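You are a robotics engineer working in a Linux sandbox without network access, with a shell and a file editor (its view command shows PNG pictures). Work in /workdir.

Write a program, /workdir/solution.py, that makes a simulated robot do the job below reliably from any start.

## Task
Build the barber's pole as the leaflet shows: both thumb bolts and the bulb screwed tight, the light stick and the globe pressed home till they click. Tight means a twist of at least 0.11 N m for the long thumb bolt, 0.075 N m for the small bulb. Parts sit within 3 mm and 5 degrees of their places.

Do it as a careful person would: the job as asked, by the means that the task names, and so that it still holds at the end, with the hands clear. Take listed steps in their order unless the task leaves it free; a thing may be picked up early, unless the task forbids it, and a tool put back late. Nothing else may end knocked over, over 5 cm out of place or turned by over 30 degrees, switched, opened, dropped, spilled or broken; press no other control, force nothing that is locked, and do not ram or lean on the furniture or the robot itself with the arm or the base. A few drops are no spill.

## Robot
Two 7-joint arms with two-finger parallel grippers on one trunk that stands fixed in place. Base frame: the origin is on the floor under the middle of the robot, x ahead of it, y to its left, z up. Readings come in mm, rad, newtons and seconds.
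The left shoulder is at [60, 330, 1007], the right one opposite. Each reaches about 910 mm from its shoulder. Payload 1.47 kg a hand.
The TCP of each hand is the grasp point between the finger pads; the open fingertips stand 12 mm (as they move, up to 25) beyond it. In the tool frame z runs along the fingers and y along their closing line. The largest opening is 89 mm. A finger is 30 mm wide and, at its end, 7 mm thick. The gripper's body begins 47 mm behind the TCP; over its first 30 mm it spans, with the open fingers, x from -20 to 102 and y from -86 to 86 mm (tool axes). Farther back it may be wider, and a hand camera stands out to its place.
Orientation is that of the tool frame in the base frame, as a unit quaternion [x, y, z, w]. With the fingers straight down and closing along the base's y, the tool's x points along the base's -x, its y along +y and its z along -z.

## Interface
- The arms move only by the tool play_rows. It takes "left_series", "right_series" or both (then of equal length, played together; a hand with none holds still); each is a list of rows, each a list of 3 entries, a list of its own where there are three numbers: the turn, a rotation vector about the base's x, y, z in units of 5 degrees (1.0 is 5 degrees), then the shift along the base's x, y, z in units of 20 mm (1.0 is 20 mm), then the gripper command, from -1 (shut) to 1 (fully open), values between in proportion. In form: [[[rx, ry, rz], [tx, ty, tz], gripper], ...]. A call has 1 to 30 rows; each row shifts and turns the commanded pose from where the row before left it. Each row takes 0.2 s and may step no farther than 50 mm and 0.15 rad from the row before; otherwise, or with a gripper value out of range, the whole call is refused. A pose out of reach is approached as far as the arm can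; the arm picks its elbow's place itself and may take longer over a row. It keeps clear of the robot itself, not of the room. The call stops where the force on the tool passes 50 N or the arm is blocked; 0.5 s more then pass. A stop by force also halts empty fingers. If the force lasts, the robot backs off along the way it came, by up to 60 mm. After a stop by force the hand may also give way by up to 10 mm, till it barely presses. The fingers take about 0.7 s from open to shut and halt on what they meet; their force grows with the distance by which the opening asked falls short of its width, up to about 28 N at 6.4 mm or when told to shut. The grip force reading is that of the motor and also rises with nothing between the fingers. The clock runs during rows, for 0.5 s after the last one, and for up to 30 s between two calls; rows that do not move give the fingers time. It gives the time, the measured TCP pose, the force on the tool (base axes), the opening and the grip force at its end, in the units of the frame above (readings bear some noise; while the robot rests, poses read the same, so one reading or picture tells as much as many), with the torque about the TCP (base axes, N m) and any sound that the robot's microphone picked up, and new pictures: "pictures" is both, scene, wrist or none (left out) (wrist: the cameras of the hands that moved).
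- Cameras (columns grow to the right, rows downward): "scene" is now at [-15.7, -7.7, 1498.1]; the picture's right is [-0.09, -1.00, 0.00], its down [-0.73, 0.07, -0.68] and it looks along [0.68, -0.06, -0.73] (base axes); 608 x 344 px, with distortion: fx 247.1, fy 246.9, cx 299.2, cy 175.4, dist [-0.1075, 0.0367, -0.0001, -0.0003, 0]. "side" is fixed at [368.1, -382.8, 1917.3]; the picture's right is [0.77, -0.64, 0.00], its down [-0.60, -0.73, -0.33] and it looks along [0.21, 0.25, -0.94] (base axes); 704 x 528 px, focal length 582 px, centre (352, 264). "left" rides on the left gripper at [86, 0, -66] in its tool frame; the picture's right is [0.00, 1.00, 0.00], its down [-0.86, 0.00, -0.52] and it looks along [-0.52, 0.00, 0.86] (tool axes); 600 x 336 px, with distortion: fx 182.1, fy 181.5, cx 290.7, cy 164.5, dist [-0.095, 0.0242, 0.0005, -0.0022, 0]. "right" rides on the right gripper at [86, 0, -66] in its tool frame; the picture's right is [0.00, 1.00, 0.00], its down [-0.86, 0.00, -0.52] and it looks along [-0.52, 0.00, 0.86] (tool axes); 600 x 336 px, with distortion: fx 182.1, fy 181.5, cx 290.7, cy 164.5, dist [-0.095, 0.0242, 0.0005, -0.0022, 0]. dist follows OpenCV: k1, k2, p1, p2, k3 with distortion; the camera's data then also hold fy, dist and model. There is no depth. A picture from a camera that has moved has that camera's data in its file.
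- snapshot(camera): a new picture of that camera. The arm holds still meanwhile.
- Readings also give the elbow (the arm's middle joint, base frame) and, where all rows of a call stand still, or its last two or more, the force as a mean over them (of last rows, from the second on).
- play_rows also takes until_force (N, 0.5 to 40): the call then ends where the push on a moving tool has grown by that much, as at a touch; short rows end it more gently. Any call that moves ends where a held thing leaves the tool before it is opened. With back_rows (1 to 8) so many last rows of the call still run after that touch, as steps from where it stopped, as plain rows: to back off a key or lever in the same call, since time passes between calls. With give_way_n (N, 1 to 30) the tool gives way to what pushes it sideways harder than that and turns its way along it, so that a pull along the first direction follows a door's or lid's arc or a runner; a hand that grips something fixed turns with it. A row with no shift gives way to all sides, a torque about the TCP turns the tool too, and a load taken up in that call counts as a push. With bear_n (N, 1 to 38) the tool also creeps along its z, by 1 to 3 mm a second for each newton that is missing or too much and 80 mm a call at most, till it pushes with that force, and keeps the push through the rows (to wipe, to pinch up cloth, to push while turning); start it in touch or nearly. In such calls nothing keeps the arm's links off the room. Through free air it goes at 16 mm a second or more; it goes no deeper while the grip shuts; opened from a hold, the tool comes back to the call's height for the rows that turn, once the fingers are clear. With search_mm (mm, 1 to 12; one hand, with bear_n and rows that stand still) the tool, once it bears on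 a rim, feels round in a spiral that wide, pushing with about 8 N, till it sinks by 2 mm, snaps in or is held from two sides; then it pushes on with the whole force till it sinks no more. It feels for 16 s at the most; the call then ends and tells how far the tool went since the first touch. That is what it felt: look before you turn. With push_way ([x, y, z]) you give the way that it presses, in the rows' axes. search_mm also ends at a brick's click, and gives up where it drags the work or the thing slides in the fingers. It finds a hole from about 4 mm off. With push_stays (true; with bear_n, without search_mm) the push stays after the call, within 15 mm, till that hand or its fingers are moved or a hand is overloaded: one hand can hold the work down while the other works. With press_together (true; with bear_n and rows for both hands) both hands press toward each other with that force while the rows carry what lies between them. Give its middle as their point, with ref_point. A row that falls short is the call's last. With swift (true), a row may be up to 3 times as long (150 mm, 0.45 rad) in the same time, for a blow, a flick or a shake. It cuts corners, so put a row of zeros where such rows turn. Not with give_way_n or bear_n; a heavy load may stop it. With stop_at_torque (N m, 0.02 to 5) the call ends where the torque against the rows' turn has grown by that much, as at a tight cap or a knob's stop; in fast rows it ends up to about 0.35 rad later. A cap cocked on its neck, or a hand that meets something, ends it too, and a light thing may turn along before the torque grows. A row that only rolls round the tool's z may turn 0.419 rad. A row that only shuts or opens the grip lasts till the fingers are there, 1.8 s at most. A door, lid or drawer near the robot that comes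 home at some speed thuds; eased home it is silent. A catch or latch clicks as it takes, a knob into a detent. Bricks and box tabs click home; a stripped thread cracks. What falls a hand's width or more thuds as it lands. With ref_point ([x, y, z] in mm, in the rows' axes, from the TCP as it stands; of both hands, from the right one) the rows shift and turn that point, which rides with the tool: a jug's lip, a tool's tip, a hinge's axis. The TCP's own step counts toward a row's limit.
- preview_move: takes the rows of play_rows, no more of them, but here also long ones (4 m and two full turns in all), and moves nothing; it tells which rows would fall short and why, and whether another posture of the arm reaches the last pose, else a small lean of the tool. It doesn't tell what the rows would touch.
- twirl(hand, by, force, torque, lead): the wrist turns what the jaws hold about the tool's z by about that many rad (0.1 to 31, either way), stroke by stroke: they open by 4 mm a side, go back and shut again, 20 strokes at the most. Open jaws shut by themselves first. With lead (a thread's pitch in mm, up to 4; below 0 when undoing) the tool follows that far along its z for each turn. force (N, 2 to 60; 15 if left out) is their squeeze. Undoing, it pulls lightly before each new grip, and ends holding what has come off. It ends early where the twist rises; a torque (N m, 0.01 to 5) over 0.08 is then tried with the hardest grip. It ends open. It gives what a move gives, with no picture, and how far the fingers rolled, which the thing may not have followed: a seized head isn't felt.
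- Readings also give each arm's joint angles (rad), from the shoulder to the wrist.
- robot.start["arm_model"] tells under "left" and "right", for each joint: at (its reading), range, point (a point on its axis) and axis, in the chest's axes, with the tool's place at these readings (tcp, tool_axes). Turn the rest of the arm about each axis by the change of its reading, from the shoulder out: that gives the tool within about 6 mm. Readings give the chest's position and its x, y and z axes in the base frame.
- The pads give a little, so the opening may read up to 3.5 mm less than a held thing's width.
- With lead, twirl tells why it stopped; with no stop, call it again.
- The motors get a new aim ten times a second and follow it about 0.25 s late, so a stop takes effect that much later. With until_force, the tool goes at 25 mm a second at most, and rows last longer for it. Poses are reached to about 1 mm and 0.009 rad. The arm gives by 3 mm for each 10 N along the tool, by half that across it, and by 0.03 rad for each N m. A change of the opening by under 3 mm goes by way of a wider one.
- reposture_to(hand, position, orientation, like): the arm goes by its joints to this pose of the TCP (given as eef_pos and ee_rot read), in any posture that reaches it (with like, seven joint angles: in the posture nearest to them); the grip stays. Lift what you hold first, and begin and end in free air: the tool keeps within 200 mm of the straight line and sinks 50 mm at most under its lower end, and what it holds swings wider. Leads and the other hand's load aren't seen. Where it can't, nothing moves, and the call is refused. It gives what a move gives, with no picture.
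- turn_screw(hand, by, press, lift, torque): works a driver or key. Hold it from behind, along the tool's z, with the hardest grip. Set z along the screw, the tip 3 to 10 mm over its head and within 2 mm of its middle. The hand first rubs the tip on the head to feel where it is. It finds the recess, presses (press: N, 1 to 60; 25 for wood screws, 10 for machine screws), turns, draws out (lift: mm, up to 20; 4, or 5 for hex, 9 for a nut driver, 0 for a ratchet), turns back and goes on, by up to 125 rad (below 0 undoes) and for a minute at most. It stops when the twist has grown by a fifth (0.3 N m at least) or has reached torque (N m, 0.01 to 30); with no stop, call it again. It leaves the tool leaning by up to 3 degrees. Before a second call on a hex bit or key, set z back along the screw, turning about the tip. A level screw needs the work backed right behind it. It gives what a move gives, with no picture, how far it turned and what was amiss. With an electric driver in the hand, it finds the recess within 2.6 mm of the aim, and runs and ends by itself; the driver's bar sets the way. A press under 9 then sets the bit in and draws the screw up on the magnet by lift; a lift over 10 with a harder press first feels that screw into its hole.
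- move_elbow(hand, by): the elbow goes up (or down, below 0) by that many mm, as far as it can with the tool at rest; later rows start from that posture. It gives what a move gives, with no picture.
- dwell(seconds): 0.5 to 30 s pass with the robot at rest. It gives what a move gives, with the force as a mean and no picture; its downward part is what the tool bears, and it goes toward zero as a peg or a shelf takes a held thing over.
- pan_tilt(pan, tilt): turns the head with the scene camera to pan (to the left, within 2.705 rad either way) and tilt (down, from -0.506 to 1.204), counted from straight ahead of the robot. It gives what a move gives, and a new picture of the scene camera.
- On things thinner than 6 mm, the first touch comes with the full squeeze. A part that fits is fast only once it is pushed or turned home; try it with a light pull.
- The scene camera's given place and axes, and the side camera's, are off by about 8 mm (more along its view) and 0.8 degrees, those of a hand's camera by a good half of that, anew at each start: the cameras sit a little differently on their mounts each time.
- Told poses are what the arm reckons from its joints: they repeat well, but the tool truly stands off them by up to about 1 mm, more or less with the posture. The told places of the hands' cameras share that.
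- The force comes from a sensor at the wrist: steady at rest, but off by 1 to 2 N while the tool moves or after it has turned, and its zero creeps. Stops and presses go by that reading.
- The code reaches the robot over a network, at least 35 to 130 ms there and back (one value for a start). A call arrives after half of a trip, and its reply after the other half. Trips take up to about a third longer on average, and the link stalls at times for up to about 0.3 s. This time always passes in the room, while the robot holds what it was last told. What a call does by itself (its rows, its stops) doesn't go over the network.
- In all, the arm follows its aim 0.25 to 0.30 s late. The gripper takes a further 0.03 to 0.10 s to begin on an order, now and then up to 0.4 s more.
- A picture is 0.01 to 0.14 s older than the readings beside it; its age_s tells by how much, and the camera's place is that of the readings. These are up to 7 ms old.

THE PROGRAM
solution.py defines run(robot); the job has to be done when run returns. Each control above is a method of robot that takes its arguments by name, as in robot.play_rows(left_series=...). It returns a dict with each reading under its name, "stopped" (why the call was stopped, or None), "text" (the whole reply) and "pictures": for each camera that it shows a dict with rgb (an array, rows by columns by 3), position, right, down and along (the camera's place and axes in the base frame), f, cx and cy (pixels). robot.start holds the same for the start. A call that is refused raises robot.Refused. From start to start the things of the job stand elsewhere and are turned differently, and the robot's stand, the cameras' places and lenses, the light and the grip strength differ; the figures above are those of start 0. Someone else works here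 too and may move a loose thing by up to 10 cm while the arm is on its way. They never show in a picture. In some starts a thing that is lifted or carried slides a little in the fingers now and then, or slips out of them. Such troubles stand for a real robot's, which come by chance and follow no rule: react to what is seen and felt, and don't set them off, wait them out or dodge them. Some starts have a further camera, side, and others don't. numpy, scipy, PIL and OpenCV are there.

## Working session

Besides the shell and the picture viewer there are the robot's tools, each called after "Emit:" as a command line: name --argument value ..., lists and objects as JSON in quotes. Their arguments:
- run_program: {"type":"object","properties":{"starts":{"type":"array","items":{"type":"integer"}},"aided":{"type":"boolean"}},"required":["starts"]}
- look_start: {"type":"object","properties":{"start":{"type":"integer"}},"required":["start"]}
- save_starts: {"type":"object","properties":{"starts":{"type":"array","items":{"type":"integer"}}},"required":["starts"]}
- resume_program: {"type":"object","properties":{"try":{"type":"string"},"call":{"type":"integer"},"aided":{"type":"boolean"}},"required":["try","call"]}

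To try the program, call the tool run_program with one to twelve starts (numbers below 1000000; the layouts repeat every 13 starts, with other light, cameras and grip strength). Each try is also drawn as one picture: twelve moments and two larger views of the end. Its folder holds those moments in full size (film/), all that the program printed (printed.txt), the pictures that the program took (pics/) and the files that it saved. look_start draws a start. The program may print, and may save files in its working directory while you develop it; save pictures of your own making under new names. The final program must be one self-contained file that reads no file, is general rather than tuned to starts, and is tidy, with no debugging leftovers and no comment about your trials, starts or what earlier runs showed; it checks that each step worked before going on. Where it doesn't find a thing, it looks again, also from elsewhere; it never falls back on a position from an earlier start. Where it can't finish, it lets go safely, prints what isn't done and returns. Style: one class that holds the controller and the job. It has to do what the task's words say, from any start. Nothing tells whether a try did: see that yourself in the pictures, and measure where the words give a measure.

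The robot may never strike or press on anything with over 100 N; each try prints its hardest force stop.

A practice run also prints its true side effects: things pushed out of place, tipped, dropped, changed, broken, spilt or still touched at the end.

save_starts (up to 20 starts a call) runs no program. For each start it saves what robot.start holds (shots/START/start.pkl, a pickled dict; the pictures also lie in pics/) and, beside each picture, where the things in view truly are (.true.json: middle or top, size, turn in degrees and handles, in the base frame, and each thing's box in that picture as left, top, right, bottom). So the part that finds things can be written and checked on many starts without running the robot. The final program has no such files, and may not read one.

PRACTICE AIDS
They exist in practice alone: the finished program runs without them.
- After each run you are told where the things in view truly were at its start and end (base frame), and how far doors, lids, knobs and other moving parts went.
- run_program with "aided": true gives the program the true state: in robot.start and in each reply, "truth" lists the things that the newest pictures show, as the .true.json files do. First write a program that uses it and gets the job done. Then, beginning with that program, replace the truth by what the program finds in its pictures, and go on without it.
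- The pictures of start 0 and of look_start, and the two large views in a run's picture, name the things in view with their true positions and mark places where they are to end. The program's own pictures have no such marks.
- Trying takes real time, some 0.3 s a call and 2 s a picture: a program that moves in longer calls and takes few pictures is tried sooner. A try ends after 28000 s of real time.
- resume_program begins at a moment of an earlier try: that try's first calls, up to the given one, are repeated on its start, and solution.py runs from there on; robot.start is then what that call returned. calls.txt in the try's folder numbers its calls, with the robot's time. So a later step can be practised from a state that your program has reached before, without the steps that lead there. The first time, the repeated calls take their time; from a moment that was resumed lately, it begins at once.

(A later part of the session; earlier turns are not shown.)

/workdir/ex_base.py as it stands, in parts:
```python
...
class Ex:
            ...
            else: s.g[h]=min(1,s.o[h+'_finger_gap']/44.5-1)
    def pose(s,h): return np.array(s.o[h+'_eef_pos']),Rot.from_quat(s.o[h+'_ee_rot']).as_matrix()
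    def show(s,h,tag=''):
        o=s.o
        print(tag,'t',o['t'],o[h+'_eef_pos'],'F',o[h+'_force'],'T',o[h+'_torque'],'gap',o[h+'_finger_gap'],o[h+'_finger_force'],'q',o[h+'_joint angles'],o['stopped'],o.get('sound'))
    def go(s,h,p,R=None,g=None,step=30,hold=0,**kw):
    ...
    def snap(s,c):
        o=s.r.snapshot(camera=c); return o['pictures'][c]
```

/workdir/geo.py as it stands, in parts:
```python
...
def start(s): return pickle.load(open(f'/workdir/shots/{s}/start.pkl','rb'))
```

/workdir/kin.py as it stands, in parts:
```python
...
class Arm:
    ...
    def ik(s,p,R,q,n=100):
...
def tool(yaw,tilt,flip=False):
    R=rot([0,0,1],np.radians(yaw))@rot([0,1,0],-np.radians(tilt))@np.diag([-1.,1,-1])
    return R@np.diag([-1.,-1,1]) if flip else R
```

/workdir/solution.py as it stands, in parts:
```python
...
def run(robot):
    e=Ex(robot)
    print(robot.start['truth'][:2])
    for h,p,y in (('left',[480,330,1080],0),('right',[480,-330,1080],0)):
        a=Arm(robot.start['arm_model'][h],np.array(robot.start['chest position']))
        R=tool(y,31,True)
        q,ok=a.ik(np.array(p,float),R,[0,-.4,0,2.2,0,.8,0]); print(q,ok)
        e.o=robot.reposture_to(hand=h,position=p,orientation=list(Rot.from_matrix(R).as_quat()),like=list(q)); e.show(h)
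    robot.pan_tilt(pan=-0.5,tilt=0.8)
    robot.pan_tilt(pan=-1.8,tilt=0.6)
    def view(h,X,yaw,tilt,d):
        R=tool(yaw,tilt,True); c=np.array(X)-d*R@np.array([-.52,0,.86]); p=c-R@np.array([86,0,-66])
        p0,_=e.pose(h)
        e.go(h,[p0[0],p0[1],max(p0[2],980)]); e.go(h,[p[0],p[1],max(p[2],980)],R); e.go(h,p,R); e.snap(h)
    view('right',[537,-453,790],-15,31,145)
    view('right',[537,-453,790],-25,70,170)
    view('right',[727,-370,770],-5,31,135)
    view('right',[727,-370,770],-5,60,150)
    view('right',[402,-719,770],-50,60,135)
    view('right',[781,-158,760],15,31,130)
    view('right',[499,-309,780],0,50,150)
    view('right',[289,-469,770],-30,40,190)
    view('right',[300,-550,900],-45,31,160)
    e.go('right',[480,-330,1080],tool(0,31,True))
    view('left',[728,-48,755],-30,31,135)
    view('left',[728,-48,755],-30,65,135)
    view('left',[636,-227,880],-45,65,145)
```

View /workdir/v/a.png

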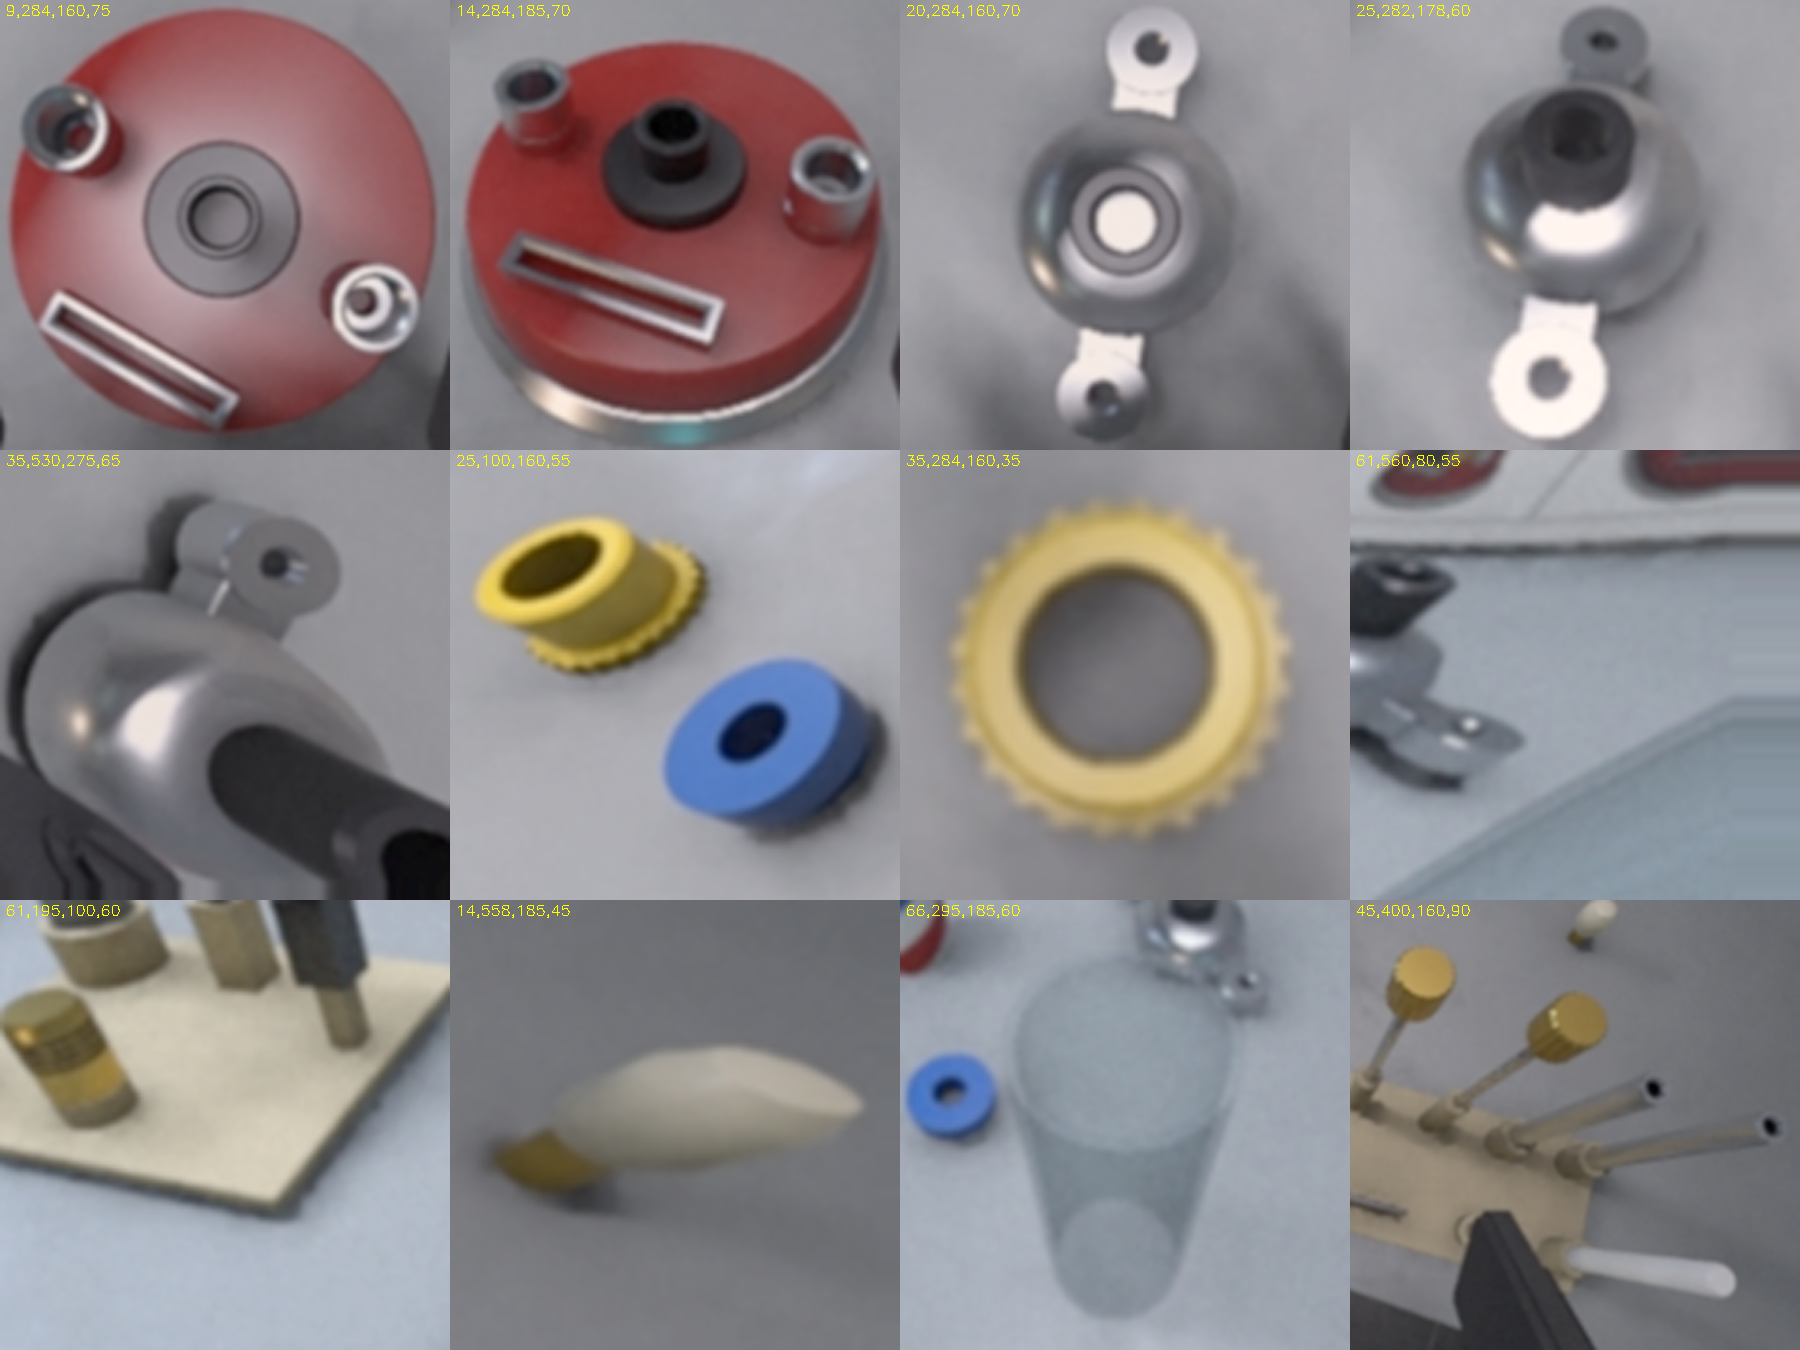

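```bash
cd /workdir; cat > ex3.py <<'E'
def run(robot):
    e=Ex(robot); h='right'
    np.set_printoptions(precision=2,suppress=True)
    a=Arm(robot.start['arm_model'][h],np.array(robot.start['chest position']))
    def rep(p,R):
        q,ok=a.ik(np.array(p,float),R,[0.3,0,0,1.8,0,.8,0])
        e.o=robot.reposture_to(hand=h,position=p,orientation=list(Rot.from_matrix(R).as_quat()),like=list(q)); e.show(h,str(q))
    R=tool(19,31,True)
    rep([480,-330,1080],tool(0,31,True))
    rep([649,-129,1000],R)
    def err(p):
        p0,R0=e.pose(h); return np.array(p)-p0,Rot.from_matrix(R@R0.T).as_rotvec()
    def row(d,w=(0,0,0),g=1): return [list(np.degrees(w)/5),list(np.array(d)/20),g]
    for p in ([600,-129,960],[560,-160,860],[562,-161,850]):
        e.go(h,p,R)
        for i in range(5):
            d,w=err(p); print(' err',d,w*1000)
            e.o=robot.play_rows(right_series=[row(d,w)])
        d,w=err(p); print(' err',d,w*1000)
        e.o=robot.dwell(seconds=1); d,w=err(p); print(' dwell',d,w*1000)
    for i in range(6):
        e.o=robot.play_rows(right_series=[row([0,.25,0])]); print(e.o['t'],e.o[h+'_eef_pos'],e.o[h+'_force'],e.o[h+'_torque'])
    for i in range(4):
        e.o=robot.dwell(seconds=.5); print('dw',e.o['t'],e.o[h+'_eef_pos'],e.o[h+'_force'],e.o[h+'_torque'])
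    for i in range(3):
        e.o=robot.play_rows(right_series=[row([0,2,1],[0,.002,0])],pictures='wrist'); P=e.o['pictures'][h]; p0,R0=e.pose(h)
        Rc=np.array([P['right'],P['down'],P['along']]); print('cam',Rc@(P['position']-p0),(Rc@R0).round(4).tolist())
    print(list(e.o)); print(list(robot.snapshot(camera=h)))
    e.go(h,[560,-160,780],R,g=-0.7)
    for f,st in ((1,2),(2,2),(2,.5),(3,5),(3,1)):
        e.o=robot.play_rows(right_series=[row([0,0,-st],g=-.7)]*int(min(30,20/st)),until_force=f); e.show(h,f'uf {f} {st}')
        e.o=robot.dwell(seconds=.5); print('dw',e.o['t'],e.o[h+'_eef_pos'],e.o[h+'_force'],e.o[h+'_torque'])
        e.go(h,[560,-160,778],R)
    e.go(h,[560,-160,772],R)
    e.o=robot.play_rows(right_series=[row([0,0,0],g=-.7)]*5,bear_n=5,push_way=[0,0,-1]); print(e.o['text'])
E
cat kin.py ex_base.py ex3.py > solution.py
```

```text
(no output)
```

Emit:
run_program --starts '[5]' --aided true

```text
start 5: the program ran to its end; ended at 60 s after 55 calls; force stops 0; side effects: none; picture: runs/005_start5/film.png
truly, at the start (base frame, mm): drive ring middle [649.0, -129.0, 750.0], turned -35.0 degrees; striped drum middle [538.0, 166.0, 799.0], turned -66.0 degrees; top bush middle [554.0, 321.0, 748.0], turned -30.0 degrees; clear tube middle [807.0, 436.0, 815.0], turned 110.0 degrees; brass collar middle [632.0, 332.0, 749.0], turned 94.0 degrees; hollow pillar middle [739.0, -300.0, 820.0], turned -80.0 degrees; hollow pillar middle [749.0, -351.0, 820.0], turned -80.0 degrees; pole crown middle [670.0, 188.0, 759.0], turned 147.0 degrees; name plate middle [660.0, -229.0, 766.0], turned -80.0 degrees; light stick middle [686.0, -363.0, 813.0], turned -80.0 degrees; long thumb bolt middle [721.0, -198.0, 835.0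], turned -80.0 degrees; long thumb bolt middle [730.0, -249.0, 835.0], turned -80.0 degrees; small bulb middle [559.0, -34.0, 761.0], turned -8.0 degrees; white globe middle [862.0, -90.0, 772.0], turned 129.0 degrees; pole base middle [700.0, 10.0, 769.0], turned -90.0 degrees
truly, at the end (base frame, mm): drive ring middle [649.0, -129.0, 750.0], turned -35.0 degrees; striped drum middle [538.0, 166.0, 799.0], turned -66.0 degrees; top bush middle [554.0, 321.0, 748.0], turned -30.0 degrees; clear tube middle [807.0, 436.0, 815.0], turned 110.0 degrees; brass collar middle [632.0, 332.0, 749.0], turned 94.0 degrees; hollow pillar middle [739.0, -300.0, 820.0], turned -80.0 degrees; hollow pillar middle [749.0, -351.0, 820.0], turned -80.0 degrees; pole crown middle [670.0, 188.0, 759.0], turned 147.0 degrees; name plate middle [660.0, -229.0, 766.0], turned -80.0 degrees; light stick middle [686.0, -363.0, 813.0], turned -80.0 degrees; long thumb bolt middle [721.0, -198.0, 835.0], turned -80.0 degrees; long thumb bolt middle [730.0, -249.0, 835.0], turned -80.0 degrees; small bulb middle [559.0, -34.0, 761.0], turned -8.0 degrees; white globe middle [862.0, -90.0, 772.0], turned 129.0 degrees; pole parts stand middle [702.0, -280.0, 774.0], turned -80.0 degrees; pole base middle [700.0, 10.0, 769.0], turned -90.0 degrees
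hand): the force on the tool changed by as much as was asked; the commanded pose now lies on the row's line, as far along as the tool got None
dw 49.6 [559.9, -160.2, 770.2] [-0.1, 0.0, 0.8] [0.0, 0.03, 0.02]
go [ 560 -160  778] t 50.4 [560.8, -160.7, 777.9] F [0.1, -0.5, 0.2] T [0.04, 0.03, 0.03] gap 12.8 0.1 q [0.295, 0.403, 0.026, 2.443, -0.01, -0.244, -0.003] None None
uf 3 5 t 51.7 [560.6, -160.1, 770.1] F [-0.6, -0.2, 1.1] T [-0.02, 0.01, 0.0] gap 12.8 0.2 q [0.297, 0.428, 0.026, 2.438, -0.01, -0.264, -0.003] stopped in row 4 (right hand): the force on the tool changed by as much as was asked; the commanded pose now lies on the row's line, as far along as the tool got None
dw 52.7 [560.6, -160.1, 770.1] [-0.1, 0.1, 0.4] [-0.02, 0.01, 0.0]
go [ 560 -160  778] t 53.6 [559.7, -159.7, 778.3] F [0.2, -0.1, -0.1] T [0.02, 0.01, 0.01] gap 12.8 0.0 q [0.325, 0.4, 0.003, 2.447, 0.002, -0.244, -0.009] None None
uf 3 1 t 56.1 [559.8, -159.4, 770.2] F [0.1, 0.1, 0.4] T [-0.01, 0.0, 0.0] gap 12.8 0.1 q [0.326, 0.428, 0.003, 2.442, 0.003, -0.265, -0.009] stopped in row 10 (right hand): the force on the tool changed by as much as was asked; the commanded pose now lies on the row's line, as far along as the tool got None
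dw 57.2 [559.8, -159.4, 770.2] [0.1, 0.2, 0.4] [-0.04, 0.02, -0.01]
go [ 560 -160  778] t 58.0 [560.1, -160.3, 777.6] F [0.3, 0.1, 0.2] T [-0.02, 0.06, 0.01] gap 12.8 0.1 q [0.321, 0.403, 0.005, 2.447, 0.0, -0.246, -0.009] None None
go [ 560 -160  772] t 58.8 [560.3, -160.0, 772.7] F [0.0, 0.1, 0.1] T [-0.01, 0.01, -0.01] gap 12.8 0.0 q [0.311, 0.421, 0.016, 2.443, 0.0, -0.264, 0.0] None None
t: 60.3
left_eef_pos: [430.9, 168.4, 1014.8]
left_ee_rot: [0.0, 1.0, 0.0, 0.0]
left_force: [0.4, 0.0, 0.1]
left_mean force: [0.14, 0.02, 0.13]
left_torque: [-0.01, 0.05, 0.0]
left_finger_gap: 88.8
left_finger_force: 0.0
left_joint angles: [0.686, -0.251, -0.248, 2.159, -0.065, 1.229, -2.676]
left_elbow: [50.1, 355.0, 1303.3]
right_eef_pos: [560.3, -160.3, 770.1]
right_ee_rot: [0.951, 0.156, 0.264, -0.046]
right_force: [-2.1, -0.6, 5.9]
right_mean force: [-1.53, -0.52, 4.13]
right_torque: [-0.09, 0.08, -0.02]
right_finger_gap: 12.8
right_finger_force: 0.1
right_joint angles: [0.318, 0.429, 0.01, 2.442, 0.003, -0.272, -0.002]
right_elbow: [220.9, -277.1, 1252.1]
right joints allow a turn about the tool's z of: [5.236, -5.236]
chest position: [-0.1, -0.0, 1006.9]
chest axes: [[1.0, 0.0, 0.0002], [0.0, 1.0, 0.0], [-0.0002, 0.0, 1.0]]
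head pan, tilt: [0.049, 0.812]
```

```bash
cd /workdir; head -62 runs/005*/printed.txt | sed 's/ q \[[^]]*\]//' | cut -c1-420
```

```text
[ 0.14 -0.61 -0.12  2.47 -0.12  0.74  0.09] t 3.4 [480.7, -330.1, 1079.9] F [-0.5, -1.4, -0.2] T [0.25, -0.03, 0.14] gap 88.8 0.1 None None
[ 0.31  0.16  0.01  1.97 -0.    0.47 -0.  ] t 5.0 [648.8, -128.5, 999.5] F [-0.6, -1.3, -0.2] T [0.26, -0.03, 0.11] gap 88.8 0.1 None None
go [ 600 -129  960] t 6.2 [599.7, -129.3, 960.3] F [-0.7, -1.4, -0.3] T [0.27, -0.05, 0.11] gap 88.8 0.1 None None
 err [ 0.3  0.3 -0.3] [-7.38  1.78 -3.87]
 err [ 0.2  0.2 -0.4] [ 2.96  1.55 -3.23]
 err [-0.2  0.3  0.7] [2.84 0.99 5.22]
 err [-0.4 -0.6 -0.5] [-5.17  0.19 -3.43]
 err [0.  0.3 0.6] [2.84 0.99 5.22]
 err [-0.4  0.3 -0.7] [ 2.96  1.55 -3.23]
 dwell [-0.4  0.4 -0.6] [ 2.96  1.55 -3.23]
go [ 560 -160  860] t 13.0 [558.6, -159.9, 859.5] F [-0.7, -1.4, -0.5] T [0.26, -0.06, 0.1] gap 88.8 0.0 None None
 err [ 1.4 -0.1  0.5] [-4.32 -1.62 -5.42]
 err [-0.8 -0.2 -0.3] [ 3.16 -0.91  5.13]
 err [-0.5 -0.4 -0.3] [ 3.16 -0.91  5.13]
 err [0.4 0.  0.5] [-2.95 -1.39 -3.  ]
 err [ 0.3 -0.3 -0.6] [-2.95 -1.39 -3.  ]
 err [-1.2  1.2  0.4] [ 2.63 -1.    7.04]
 dwell [-0.9  0.8  0.3] [ 3.16 -0.91  5.13]
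go [ 562 -161  850] t 19.3 [560.9, -160.4, 850.3] F [-0.8, -1.3, 0.2] T [0.25, -0.05, 0.11] gap 88.8 0.0 None None
 err [ 1.1 -0.6 -0.3] [-4.64  0.28 -5.33]
 err [-1.   0.5  0.4] [ 3.16 -0.91  5.13]
 err [ 0.3 -0.1 -0.3] [ 3.28 -0.35 -3.32]
 err [ 0.1 -0.1  0.6] [-5.17  0.19 -3.43]
 err [ 0.1 -0.3 -0.6] [2.84 0.99 5.22]
 err [ 0.4 -0.3  0.6] [-6.54 -0.04 -5.86]
 dwell [-0.1  0.3  0.6] [-5.17  0.19 -3.43]
25.6 [562.1, -161.3, 849.4] [-0.5, -1.6, -0.4] [0.3, -0.05, 0.14]
26.3 [562.1, -161.3, 849.4] [-0.5, -1.4, -0.4] [0.27, -0.03, 0.12]
27.1 [561.7, -160.4, 849.5] [-0.3, -1.6, -0.2] [0.27, 0.01, 0.13]
27.9 [561.7, -160.3, 849.5] [-0.3, -1.4, -0.3] [0.25, 0.0, 0.12]
28.7 [561.7, -160.3, 849.5] [-0.5, -1.5, -0.3] [0.27, -0.02, 0.13]
29.5 [561.7, -160.3, 849.5] [-0.3, -1.4, -0.4] [0.25, -0.01, 0.12]
dw 30.5 [561.7, -160.3, 849.5] [-0.3, -1.4, -0.3] [0.26, -0.01, 0.12]
dw 31.6 [561.7, -160.3, 849.5] [-0.2, -1.4, -0.4] [0.27, -0.01, 0.12]
dw 32.6 [561.7, -160.3, 849.5] [-0.4, -1.5, -0.4] [0.27, -0.02, 0.13]
dw 33.7 [561.7, -160.3, 849.5] [-0.5, -1.5, -0.1] [0.26, -0.02, 0.12]
cam [  -1.2   -39.4  -101.02] [[-0.0017, 1.0, -0.0013], [-0.856, -0.002, -0.517], [-0.517, 0.0001, 0.856]]
cam [  -0.94  -39.7  -101.22] [[-0.0005, 1.0, -0.0007], [-0.8559, -0.0007, -0.5171], [-0.5171, 0.0004, 0.8559]]
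cam [  -1.    -39.73 -101.02] [[-0.0005, 1.0, -0.0011], [-0.8559, -0.001, -0.5171], [-0.5171, 0.0007, 0.8559]]
['stopped', 'text', 't', 'left_eef_pos', 'left_ee_rot', 'left_force', 'left_torque', 'left_finger_gap', 'left_finger_force', 'left_joint angles', 'left_elbow', 'right_eef_pos', 'right_ee_rot', 'right_force', 'right_torque', 'right_finger_gap', 'right_finger_force', 'right_joint angles', 'right_elbow', "right joints allow a turn about the tool's z of", 'chest position', 'chest axes', 'head pan, tilt', 'truth', 'pictur
['stopped', 'text', 'taken', 'truth', 'pictures']
go [ 560 -160  780] t 37.3 [559.9, -160.0, 779.3] F [-0.7, -1.3, -0.4] T [0.25, -0.04, 0.11] gap 12.8 0.0 None None
uf 1 2 t 39.2 [560.5, -160.3, 770.2] F [-0.1, 0.0, 0.0] T [0.0, -0.02, 0.0] gap 12.8 0.1 stopped in row 7 (right hand): the force on the tool changed by as much as was asked; the commanded pose now lies on the row's line, as far along as the tool got None
dw 40.3 [560.5, -160.3, 770.2] [-0.1, 0.0, -0.1] [0.0, -0.03, 0.0]
go [ 560 -160  778] t 41.1 [559.1, -160.1, 777.9] F [0.0, -0.1, 0.0] T [0.02, 0.0, 0.0] gap 12.8 0.1 None None
uf 2 2 t 42.7 [559.3, -160.0, 770.2] F [0.0, 0.1, 0.0] T [-0.02, -0.03, -0.01] gap 12.8 0.0 stopped in row 6 (right hand): the force on the tool changed by as much as was asked; the commanded pose now lies on the row's line, as far along as the tool got None
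dw 43.8 [559.4, -160.0, 770.2] [0.0, 0.2, 0.0] [-0.02, 0.0, -0.01]
go [ 560 -160  778] t 44.6 [560.4, -160.2, 777.6] F [-0.1, 0.0, -0.2] T [-0.01, -0.03, 0.0] gap 12.8 0.0 None None
uf 2 0.5 t 48.6 [559.9, -160.2, 770.2] F [-0.1, 0.0, 0.7] T [0.0, 0.04, 0.01] gap 12.8 0.0 stopped in row 17 (right hand): the force on the tool changed by as much as was asked; the commanded pose now lies on the row's line, as far along as the tool got None
dw 49.6 [559.9, -160.2, 770.2] [-0.1, 0.0, 0.8] [0.0, 0.03, 0.02]
go [ 560 -160  778] t 50.4 [560.8, -160.7, 777.9] F [0.1, -0.5, 0.2] T [0.04, 0.03, 0.03] gap 12.8 0.1 None None
uf 3 5 t 51.7 [560.6, -160.1, 770.1] F [-0.6, -0.2, 1.1] T [-0.02, 0.01, 0.0] gap 12.8 0.2 stopped in row 4 (right hand): the force on the tool changed by as much as was asked; the commanded pose now lies on the row's line, as far along as the tool got None
dw 52.7 [560.6, -160.1, 770.1] [-0.1, 0.1, 0.4] [-0.02, 0.01, 0.0]
go [ 560 -160  778] t 53.6 [559.7, -159.7, 778.3] F [0.2, -0.1, -0.1] T [0.02, 0.01, 0.01] gap 12.8 0.0 None None
uf 3 1 t 56.1 [559.8, -159.4, 770.2] F [0.1, 0.1, 0.4] T [-0.01, 0.0, 0.0] gap 12.8 0.1 stopped in row 10 (right hand): the force on the tool changed by as much as was asked; the commanded pose now lies on the row's line, as far along as the tool got None
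dw 57.2 [559.8, -159.4, 770.2] [0.1, 0.2, 0.4] [-0.04, 0.02, -0.01]
go [ 560 -160  778] t 58.0 [560.1, -160.3, 777.6] F [0.3, 0.1, 0.2] T [-0.02, 0.06, 0.01] gap 12.8 0.1 None None
go [ 560 -160  772] t 58.8 [560.3, -160.0, 772.7] F [0.0, 0.1, 0.1] T [-0.01, 0.01, -0.01] gap 12.8 0.0 None None
t: 60.3
left_eef_pos: [430.9, 168.4, 1014.8]
left_ee_rot: [0.0, 1.0, 0.0, 0.0]
left_force: [0.4, 0.0, 0.1]
```

```bash
cd /workdir; mkdir -p src; cat > src/aid.py <<'E'
import numpy as np, pickle
from scipy.spatial.transform import Rotation
np.set_printoptions(precision=2,suppress=True,linewidth=200)
HANDS=('left','right'); UP=np.array([0,0,1.]); TABLE=740.
def spin(axis,a):
    x,y,z=axis; c,s=np.cos(a),np.sin(a); C=1-c
    return np.array([[c+x*x*C,x*y*C-z*s,x*z*C+y*s],[y*x*C+z*s,c+y*y*C,y*z*C-x*s],[z*x*C-y*s,z*y*C+x*s,c+z*z*C]])
def tool_axes(yaw,lean): return spin(UP,np.radians(yaw))@spin((0,1,0),-np.radians(lean))@np.diag([1.,-1,-1])
def tip(gap): return np.sqrt(55**2-(gap/2-9)**2)-30
# width, grip, low, height
G={'drive ring':(33,13,5,20),'light stick':(14,117,0,128),'striped drum':(38,104,0,118),'top bush':(38,11,6,16),'clear tube':(50,135,0,150),
   'brass collar':(59,9,3,18),'hollow pillar':(14,134,0,142),'pole crown':(22,31,25,38),'long thumb bolt':(20,163,157,173),'small bulb':(22,30,19,43),'white globe':(56,37,0,65),'name plate':(50,26,14,34)}
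class B:
    def __init__(s,robot):
        s.robot=robot; s.now=dict(robot.start); s.jaw={h:min(1,s.now[h+'_finger_gap']/44.5-1) if s.now[h+'_finger_force']<3 else -1. for h in HANDS}; s.rec=[]
    def call(s,name,**k):
        o=getattr(s.robot,name)(**k); 
        if name not in('snapshot','preview_move'): s.now=o
        ex={a:b for a,b in o.items() if not a.startswith(('left','right','chest','head')) and a not in('stopped','text','t','truth','pictures','taken')}
        if ex: print('   EXTRA',ex)
        return o
    def pose(s,h): return np.array(s.now[h+'_eef_pos']),Rotation.from_quat(s.now[h+'_ee_rot']).as_matrix()
    def show(s,h,tag=''):
        o=s.now
        print(tag,'t',o['t'],o[h+'_eef_pos'],'F',o[h+'_force'],'T',o[h+'_torque'],'gap',o[h+'_finger_gap'],o[h+'_finger_force'],(o['stopped'] or '')[:14]+(o['stopped'] or '')[30:75])
    def shoulder(s,h): return np.array([60,330 if h=='left' else -330,1007.])
    def fk(s,h,q):
        g=-1 if h=='left' else 1
        P0=s.shoulder(h)+np.array([[0,0,0],[0,0,0],[0,0,293],[52.5,0,293],[-25,0,635.5],[-25,0,635.5],[-101,0,732.5]])
        A0=np.array([[0,0,g],[0,1,0]]*4,float)
        R=np.eye(3);t=np.zeros(3);P=[];A=[]
        for i in range(7):
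            P.append(R@P0[i]+t);A.append(R@A0[i])
            r=spin(A0[i],q[i]); t=t+R@(P0[i]-r@P0[i]); R=R@r
        return R@(P0[6]+150*UP)+t,R@np.diag([-1.,-1,1]),np.array(P),np.array(A)
    def ik(s,h,p,R):
        g=-1 if h=='left' else 1
        d=p-s.shoulder(h); az=np.arctan2(d[1],d[0]); rel=(np.arctan2(R[0,1],-R[1,1])-az+np.pi)%(2*np.pi)-np.pi
        q=np.array([g*az,.2,0,1.8,0,.6,-g*rel])
        lo=np.array([-3,-2,-3,.45,-3,-1.6,-3]);hi=np.array([3,2,3,3.1,3,3,3])
        for i in range(60):
            t,Rc,P,A=s.fk(h,q)
            e=np.r_[(p-t)/300,Rotation.from_matrix(R@Rc.T).as_rotvec(),-.05*q[2]*(i<40)]
            J=np.vstack([np.cross(A,t-P).T/300,A.T,.05*np.eye(7)[2]])
            d=np.linalg.solve(J.T@J+2e-4*np.eye(7),J.T@e)
            q=np.clip(q+d*min(1,0.3/(np.abs(d).max()+1e-9)),lo,hi)
            if np.abs(d).max()<1e-4: break
        return q if np.linalg.norm(e[:6])<3e-3 else None
    def slack(s,h,p,R):
        F=p-247*R[:,2]-s.shoulder(h); u=F/np.linalg.norm(F)+.5*UP; u=u-R[:,2]*(u@R[:,2]); u/=np.linalg.norm(u)
        d=np.linalg.norm(F-76*u); return min(649-d,(d-150)/3)
    def travel(s,h,p,R):
        q=s.ik(h,np.array(p,float),R)
        s.call('reposture_to',hand=h,position=list(p),orientation=list(Rotation.from_matrix(R).as_quat()),like=list(q))
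        print('  travel',np.array(p),q,np.array(s.now[h+'_joint angles']),s.now['stopped'])
    def rows(s,h,d,w=(0,0,0),step=30,**k):
        d=np.array(d,float); w=np.array(w,float)
        n=int(min(30,max(1,np.ceil(np.linalg.norm(d)/step),np.ceil(np.linalg.norm(w)/0.12))))
        return s.call('play_rows',**{h+'_series':[[list(np.degrees(w)/5/n),list(d/20/n),s.jaw[h]]]*n},**k)
    def move(s,h,p,R=None,**k):
        p0,R0=s.pose(h)
        return s.rows(h,p-p0,np.zeros(3) if R is None else Rotation.from_matrix(R@R0.T).as_rotvec(),**k)
    def grip(s,h,gap):
        s.jaw[h]=float(np.clip(gap/44.5-1,-1,1)); s.rows(h,(0,0,0))
    def snap(s,h,label):
        o=s.call('snapshot',camera=h)
        s.rec.append(dict(label=label,hand=h,pose=s.pose(h),gap=s.now[h+'_finger_gap'],pic=o['pictures'][h],truth=o['truth']))
    def truth(s,name,i=0):
        t=[t for t in s.now['truth'] if t['name']==name][i]; return t
    def tp(s,name,i=0):
        t=s.truth(name,i); print('    truth',name,t['centre'],'yaw',t['yaw'],'tilt',t['tilt'],t['foot_top_z'])
    def offset(s,name,lean):
        w,g,low,H=G[name]; a=np.radians(lean); R=tool_axes(0,lean)
        hc=max(g,low+17*np.cos(a)+15*abs(np.sin(a))+1)
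        return np.array([0,0,tip(w)-17])-hc*R[2]
    def radial(s,h,p):
        d=p-s.shoulder(h); return np.degrees(np.arctan2(d[1],d[0]))
    def pick(s,h,name,lean,i=0,yaw=None,lift=None):
        t=s.truth(name,i); foot=np.array([*t['centre'][:2],t['foot_top_z'][0]])
        yaw=s.radial(h,foot) if yaw is None else yaw
        R=tool_axes(yaw,lean); s.off=s.offset(name,lean); p=foot-R@s.off; s.lean=lean; s.name=(name,i)
        print('PICK',name,p,yaw,s.slack(h,p,R))
        s.travel(h,np.r_[p[:2],max(1020,p[2]+60)],R)
        s.jaw[h]=1.
        s.move(h,p+50*UP,R); s.snap(h,'above '+name)
        s.grip(h,min(89,G[name][0]+22))
        s.move(h,p+12*UP,R); s.move(h,p,step=5,until_force=3); s.show(h,' at'); s.snap(h,'at '+name)
        s.grip(h,0); s.show(h,' shut'); s.tp(name,i); s.snap(h,'shut '+name)
        p1,R1=s.pose(h); s.off=R1.T@(foot-p1); s.off[1]=0
        s.rows(h,(0,0,70),step=8); s.show(h,' lifted')
        s.rows(h,(0,0,(lift or 945)-foot[2]-70)); s.tp(name,i)
    def foot(s,h):
        p,R=s.pose(h); return p+R@s.off
    def bring(s,h,mouth,yaw=None):
        yaw=s.radial(h,mouth) if yaw is None else yaw
        R=tool_axes(yaw,s.lean); z=max(s.foot(h)[2],mouth[2]+25); back=-spin(UP,np.radians(yaw))[:,0]*45
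        s.travel(h,np.r_[mouth[:2],z]+back-R@s.off,R)
        s.move(h,mouth+22*UP+back-R@s.off,R); s.snap(h,'back '+s.name[0])
        s.move(h,mouth+22*UP-R@s.off,R); s.snap(h,'over '+s.name[0])
        for z in (16,11,7,4):
            s.rows(h,mouth+z*UP-s.foot(h)); print('   foot err',s.foot(h)-mouth)
        s.tp(*s.name)
    def down(s,h,d,f=3,step=4,**k):
        s.rows(h,(0,0,-d),step=step,until_force=f,**k); s.show(h,f' down {f} foot {s.foot(h)}')
        return s.foot(h)[2]
    def seek(s,h,goal,zmax,f=3):
        for k,(dx,dy) in enumerate([(0,0)]+[(r*np.cos(a),r*np.sin(a)) for r,n in((1.1,6),(2.2,10)) for a in np.arange(n)*2*np.pi/n]):
            if k:
                s.rows(h,(0,0,2.5)); s.rows(h,np.r_[goal[:2]+(dx,dy)-s.foot(h)[:2],0])
            if s.down(h,s.foot(h)[2]-zmax+25,f)<zmax: return True
        raise RuntimeError('no fit')
    def release(s,h,extra=8):
        s.tp(*s.name); s.snap(h,'seated '+s.name[0])
        s.grip(h,G[s.name[0]][0]+extra); s.show(h,' open'); s.tp(*s.name)
        s.rows(h,(0,0,45),step=8); s.snap(h,'after '+s.name[0]); s.tp(*s.name)
        s.rows(h,(0,0,max(0,1030-s.pose(h)[0][2])))
    def park(s,h):
        s.travel(h,s.shoulder(h)+(450,0,80),tool_axes(0,25))
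def run(robot):
    b=B(robot)
    try: job(b)
    finally: pickle.dump(b.rec,open('rec.pkl','wb'))
E
cat > j1.py <<'E'
def job(b):
    C=np.array([700,10,0.]); L,R='left','right'
    b.park(L); b.park(R)
    for h in HANDS:
        for dy,lean,off in ((0,31,(-40,0,900)),(0,31,(-40,0,850)),(35,25,(-30,0,850)),(-35,25,(-30,0,850)),(0,55,(-50,0,860)),(0,12,(-30,0,850)),(0,31,(-40,0,1000))):
            yaw=b.radial(h,C)+dy; p=C+spin(UP,np.radians(yaw))@np.array(off,float)
            b.move(h,p,tool_axes(yaw,lean)); b.snap(h,'cal'); print(np.array(b.now[h+'_joint angles']),b.pose(h)[0]-p)
        b.park(h)
    b.pick(R,'drive ring',25,lift=900); b.bring(R,C+798*UP); b.seek(R,C,790); b.release(R)
    b.pick(R,'light stick',25); b.bring(R,C+804*UP); b.seek(R,C,793)
    for f in (6,10,15,22): b.down(R,15,f,step=1); b.tp('light stick')
    b.release(R); b.park(R)
    top=b.truth('light stick')['foot_top_z'][1]
    b.pick(L,'striped drum',25); b.bring(L,C+top*UP); b.seek(L,C,797); b.release(L)
E
cat src/aid.py j1.py > solution.py
```

```text
(no output)
```

Emit:
run_program --starts '[5]' --aided true

```text
start 5: the program ran to its end; ended at 143 s after 115 calls; force stops 0; side effects: none; picture: runs/006_start5/film.png
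truly, at the start (base frame, mm): drive ring middle [649.0, -129.0, 750.0], turned -35.0 degrees; striped drum middle [538.0, 166.0, 799.0], turned -66.0 degrees; top bush middle [554.0, 321.0, 748.0], turned -30.0 degrees; clear tube middle [807.0, 436.0, 815.0], turned 110.0 degrees; brass collar middle [632.0, 332.0, 749.0], turned 94.0 degrees; hollow pillar middle [739.0, -300.0, 820.0], turned -80.0 degrees; hollow pillar middle [749.0, -351.0, 820.0], turned -80.0 degrees; pole crown middle [670.0, 188.0, 759.0], turned 147.0 degrees; name plate middle [660.0, -229.0, 766.0], turned -80.0 degrees; light stick middle [686.0, -363.0, 813.0], turned -80.0 degrees; long thumb bolt middle [721.0, -198.0, 835.0], turned -80.0 degrees; long thumb bolt middle [730.0, -249.0, 835.0], turned -80.0 degrees; small bulb middle [559.0, -34.0, 761.0], turned -8.0 degrees; white globe middle [862.0, -90.0, 772.0], turned 129.0 degrees; pole base middle [700.0, 10.0, 769.0], turned -90.0 degrees
truly, at the end (base frame, mm): drive ring middle [701.0, 10.0, 793.0], turned -26.0 degrees; striped drum middle [700.0, 10.0, 847.0], turned -77.0 degrees; top bush middle [554.0, 321.0, 748.0], turned -30.0 degrees; clear tube middle [807.0, 436.0, 815.0], turned 110.0 degrees; brass collar middle [632.0, 332.0, 749.0], turned 94.0 degrees; hollow pillar middle [739.0, -300.0, 820.0], turned -80.0 degrees; hollow pillar middle [749.0, -351.0, 820.0], turned -80.0 degrees; pole crown middle [670.0, 188.0, 759.0], turned 147.0 degrees; name plate middle [660.0, -229.0, 766.0], turned -80.0 degrees; light stick middle [700.0, 10.0, 847.0], turned -48.0 degrees; long thumb bolt middle [721.0, -198.0, 835.0], turned -80.0 degrees; long thumb bolt middle [730.0, -249.0, 835.0], turned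 -80.0 degrees; small bulb middle [559.0, -34.0, 761.0], turned -8.0 degrees; white globe middle [862.0, -90.0, 772.0], turned 129.0 degrees; pole base middle [700.0, 10.0, 769.0], turned -90.0 degrees; pole parts stand middle [702.0, -280.0, 774.0], turned -80.0 degrees
83.39] t 100.7 [697.6, 8.6, 906.9] F [-1.0, -0.8, 0.9] T [0.04, -0.06, 0.04] gap 13.5 28.3 stopped in row: the force on the tool changed by as much as
    truth light stick [700.0, 10.0, 847.0] yaw -48.0 tilt 0 [783.0, 911.0]
 down 22 foot [700.88  10.47 783.4 ] t 104.2 [698.0, 8.8, 906.9] F [-8.4, -4.7, 16.7] T [-0.14, 0.26, 0.01] gap 13.5 27.5 
    truth light stick [700.0, 10.0, 847.0] yaw -48.0 tilt 0 [783.0, 911.0]
    truth light stick [700.0, 10.0, 847.0] yaw -48.0 tilt 0 [783.0, 911.0]
 open t 106.5 [697.5, 8.5, 906.9] F [-0.1, -0.2, 0.1] T [0.02, -0.01, -0.01] gap 21.5 0.0 
    truth light stick [700.0, 10.0, 847.0] yaw -48.0 tilt 0 [783.0, 911.0]
    truth light stick [700.0, 10.0, 847.0] yaw -48.0 tilt 0 [783.0, 911.0]
  travel [ 510. -330. 1087.] [ 0.   -0.43  0.    2.27  0.    0.86  0.  ] [ 0.   -0.42  0.    2.26  0.    0.87  0.  ] None
PICK striped drum [535.17 166.97 850.42] -18.936901508497282 60.3215026688884
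  travel [ 535.17  166.97 1020.  ] [ 0.33 -0.21  0.    2.27  0.    0.64 -0.  ] [ 0.31 -0.21  0.02  2.27 -0.    0.65  0.01] None
 at t 118.3 [535.0, 167.3, 850.4] F [0.0, 0.0, 0.0] T [-0.01, 0.0, 0.01] gap 60.0 0.1 
 shut t 120.1 [535.1, 166.6, 850.7] F [-0.1, 0.1, -0.1] T [-0.02, 0.0, 0.0] gap 38.0 27.5 
    truth striped drum [538.0, 165.0, 799.0] yaw -66.0 tilt 0 [740.0, 858.0]
 lifted t 122.5 [535.3, 166.9, 920.4] F [0.1, -0.3, -0.4] T [0.04, 0.01, 0.02] gap 38.0 28.1 
    truth striped drum [538.0, 166.0, 1004.0] yaw -66.0 tilt 0 [945.0, 1063.0]
  travel [ 657.18   31.41 1055.7 ] [ 0.46  0.33  0.    1.52 -0.    0.85  0.  ] [ 0.45  0.33  0.02  1.52 -0.01  0.85  0.  ] None
   foot err [ 0.18 -0.41 15.6 ]
   foot err [-0.76  0.53 12.01]
   foot err [ 0.58 -0.21  6.2 ]
   foot err [ 0.48 -0.21  4.2 ]
    truth striped drum [700.0, 10.0, 974.0] yaw -73.0 tilt 0 [915.0, 1033.0]
   EXTRA {'stopped in row 29 (left hand)': "the force on the tool changed by as much as was asked; the commanded pose now lies on the row's line, as far along as the tool got"}
 down 3 foot [700.48   9.59 787.9 ] t 138.5 [697.6, 10.7, 898.6] F [-0.1, 0.0, 0.4] T [0.0, 0.0, -0.01] gap 37.5 27.9 stopped in row the force on the tool changed by as much as 
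    truth striped drum [700.0, 10.0, 847.0] yaw -77.0 tilt 0 [788.0, 906.0]
 open t 139.5 [696.4, 10.8, 898.6] F [-0.3, 0.1, 0.0] T [0.0, -0.04, 0.0] gap 45.5 0.1 
    truth striped drum [700.0, 10.0, 847.0] yaw -77.0 tilt 0 [788.0, 906.0]
    truth striped drum [700.0, 10.0, 847.0] yaw -77.0 tilt 0 [788.0, 906.0]
```

```bash
cd /workdir; ls runs/006*; head -n -22 runs/006*/printed.txt | cut -c1-200
```

```text
calls.txt
film
film.png
pics
printed.txt
rec.pkl
solution.py
  travel [ 510.  330. 1087.] [ 0.   -0.43  0.    2.27  0.    0.86  0.  ] [-0.   -0.43  0.    2.27 -0.    0.87  0.01] None
  travel [ 510. -330. 1087.] [ 0.   -0.43  0.    2.27  0.    0.86  0.  ] [ 0.02 -0.43 -0.02  2.27 -0.01  0.86  0.01] None
[ 0.28  0.48  0.19  1.83 -0.23  0.31  0.16] [ 0.78 -1.39 -0.3 ]
[ 0.31  0.56  0.15  1.86 -0.26  0.18  0.19] [-0.32  0.21  0.3 ]
[ 0.73  0.68 -0.23  1.57 -0.25  0.59  0.91] [0.68 0.6  0.9 ]
[-0.05  0.74  0.54  1.59 -0.1   0.56 -0.69] [-0.72 -0.98 -0.8 ]
[ 0.25  0.62  0.29  2.11  0.22 -0.55 -0.31] [ 0.02 -0.06 -0.6 ]
[ 0.67  0.73 -0.28  1.42  0.25  0.81 -0.14] [1.13 0.38 0.7 ]
[ 0.74  0.34 -0.31  1.74  0.19  0.54 -0.13] [-1.42 -0.39 -0.7 ]
  travel [ 510.  330. 1087.] [ 0.   -0.43  0.    2.27  0.    0.86  0.  ] [ 0.   -0.43 -0.    2.27  0.    0.86  0.  ] None
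[ 0.31  0.5   0.19  1.8  -0.23  0.32  0.17] [-0.68  0.07 -0.1 ]
[ 0.35  0.59  0.14  1.82 -0.27  0.2   0.2 ] [-0.58 -0.33 -0.7 ]
[-0.07  0.8   0.61  1.52 -0.21  0.61 -0.63] [ 0.63 -1.07  0.1 ]
[ 0.68  0.7  -0.14  1.53 -0.34  0.61  0.96] [0.08 0.33 0.7 ]
[ 1.03  0.79 -0.8   2.   -0.64 -0.62  0.95] [-0.84  1.06 -0.2 ]
[ 0.04  0.86  0.65  1.35 -0.61  0.91  0.31] [ 0.69 -0.33 -0.5 ]
[-0.14  0.47  0.75  1.67 -0.54  0.62  0.34] [-0.08 -0.13  0.2 ]
  travel [ 510. -330. 1087.] [ 0.   -0.43  0.    2.27  0.    0.86  0.  ] [-0.01 -0.43  0.01  2.27  0.01  0.86 -0.01] None
PICK drive ring [ 646.01 -130.02  774.53] 18.842533874967575 99.25942836163755
  travel [ 646.01 -130.02 1020.  ] [ 0.33  0.18 -0.    1.83  0.    0.7  -0.  ] [ 0.31  0.17  0.02  1.84 -0.01  0.69  0.01] None
 at t 49.9 [645.9, -130.4, 774.8] F [-0.1, 0.0, 0.2] T [-0.01, 0.0, -0.02] gap 54.8 0.0 
 shut t 51.1 [645.9, -130.1, 774.5] F [-0.1, 0.1, 0.0] T [-0.03, -0.02, -0.02] gap 32.5 27.5 
    truth drive ring [649.0, -129.0, 750.0] yaw -35.0 tilt 0 [740.0, 760.0]
 lifted t 54.3 [645.4, -130.3, 844.2] F [0.1, 0.2, 0.0] T [-0.01, 0.02, -0.02] gap 32.5 28.0 
    truth drive ring [649.0, -129.0, 909.0] yaw -35.0 tilt 0 [899.0, 919.0]
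  travel [657.35 -12.66 934.1 ] [ 0.49  0.45  0.    1.7   0.    0.56 -0.  ] [ 0.49  0.45  0.    1.71  0.    0.55 -0.  ] None
   foot err [ 0.15  0.44 16.09]
   foot err [-0.75  0.14 11.29]
   foot err [0.52 0.52 7.5 ]
   foot err [-0.28 -0.58  3.5 ]
    truth drive ring [700.0, 10.0, 811.0] yaw -26.0 tilt 0 [801.0, 822.0]
   EXTRA {'stopped in row 7 (right hand)': "the force on the tool changed by as much as was asked; the commanded pose now lies on the row's line, as far along as the tool got"}
 down 3 foot [699.85   9.34 783.09] t 64.0 [697.0, 7.9, 817.6] F [-0.1, -0.1, 0.0] T [0.02, -0.03, -0.01] gap 32.5 28.0 stopped in row the force on the tool changed by as much as 
    truth drive ring [701.0, 10.0, 793.0] yaw -26.0 tilt 0 [783.0, 803.0]
 open t 65.0 [697.0, 7.8, 817.5] F [-0.2, 0.1, 0.0] T [-0.01, -0.04, -0.02] gap 41.2 0.0 
    truth drive ring [701.0, 10.0, 793.0] yaw -26.0 tilt 0 [783.0, 803.0]
    truth drive ring [701.0, 10.0, 793.0] yaw -26.0 tilt 0 [783.0, 803.0]
PICK light stick [ 682.64 -362.82  873.22] -3.017591376018573 101.31747061044929
  travel [ 682.64 -362.82 1020.  ] [-0.05  0.19  0.    1.81  0.    0.7  -0.  ] [-0.04  0.19 -0.02  1.81 -0.    0.7   0.  ] None
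 at t 76.6 [682.5, -362.3, 872.2] F [-0.2, -0.1, 0.1] T [-0.01, -0.02, 0.0] gap 35.5 0.1 
 shut t 77.8 [682.6, -362.3, 872.5] F [-0.2, 0.1, 0.4] T [-0.02, -0.02, -0.01] gap 13.5 27.7 
    truth light stick [686.0, -363.0, 813.0] yaw -80.0 tilt 0 [749.0, 877.0]
 lifted t 80.3 [682.8, -362.3, 942.7] F [-0.4, -0.1, -0.4] T [0.0, -0.05, -0.01] gap 13.5 27.6 
    truth light stick [685.0, -363.0, 1009.0] yaw -80.0 tilt 0 [945.0, 1073.0]
  travel [ 657.85  -12.39 1068.51] [ 0.49  0.36  0.    1.44 -0.    0.91  0.  ] [ 0.47  0.36  0.02  1.44 -0.01  0.91  0.  ] None
   foot err [ 0.68 -0.83 15.98]
   foot err [-0.52  0.47 10.38]
   foot err [-0.12  0.07  7.38]
   foot err [-0.61 -1.1   3.78]
    truth light stick [699.0, 9.0, 872.0] yaw -48.0 tilt 0 [807.0, 936.0]
   EXTRA {'heard': 'snap', 'stopped in row 8 (right hand)': "the force on the tool changed by as much as was asked; the commanded pose now lies on the row's line, as far along as the tool got"}
 down 3 foot [700.31   9.93 783.39] t 92.8 [697.6, 8.6, 906.9] F [-1.5, -1.3, -0.4] T [0.03, -0.08, 0.01] gap 13.5 28.3 stopped in row the force on the tool changed by as much as 
   EXTRA {'stopped in row 7 (right hand)': "the force on the tool changed by as much as was asked; the commanded pose now lies on the row's line, as far along as the tool got"}
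 down 6 foot [700.21   9.83 783.39] t 94.8 [697.5, 8.5, 906.9] F [-0.5, -0.5, 0.3] T [0.01, -0.05, 0.0] gap 13.5 28.1 stopped in row the force on the tool changed by as much as 
    truth light stick [700.0, 10.0, 847.0] yaw -48.0 tilt 0 [783.0, 911.0]
   EXTRA {'stopped in row 10 (right hand)': "the force on the tool changed by as much as was asked; the commanded pose now lies on the row's line, as far along as the tool got"}
 down 10 foot [700.21   9.83 783.39] t 97.4 [697.5, 8.5, 906.9] F [-0.3, -0.1, 0.3] T [0.02, -0.08, -0.01] gap 13.5 28.3 stopped in row: the force on the tool changed by as much as
    truth light stick [700.0, 10.0, 847.0] yaw -48.0 tilt 0 [783.0, 911.0]
   EXTRA {'stopped in row 13 (right hand)': "the force on the tool changed by as much as was asked; the commanded pose now lies on the row's line, as far along as the tool got"}
 down 15 foot [700.31   9.93 783.39] t 100.7 [697.6, 8.6, 906.9] F [-1.0, -0.8, 0.9] T [0.04, -0.06, 0.04] gap 13.5 28.3 stopped in row: the force on the tool changed by as much as
    truth light stick [700.0, 10.0, 847.0] yaw -48.0 tilt 0 [783.0, 911.0]
 down 22 foot [700.88  10.47 783.4 ] t 104.2 [698.0, 8.8, 906.9] F [-8.4, -4.7, 16.7] T [-0.14, 0.26, 0.01] gap 13.5 27.5 
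    truth light stick [700.0, 10.0, 847.0] yaw -48.0 tilt 0 [783.0, 911.0]
    truth light stick [700.0, 10.0, 847.0] yaw -48.0 tilt 0 [783.0, 911.0]
 open t 106.5 [697.5, 8.5, 906.9] F [-0.1, -0.2, 0.1] T [0.02, -0.01, -0.01] gap 21.5 0.0 
```

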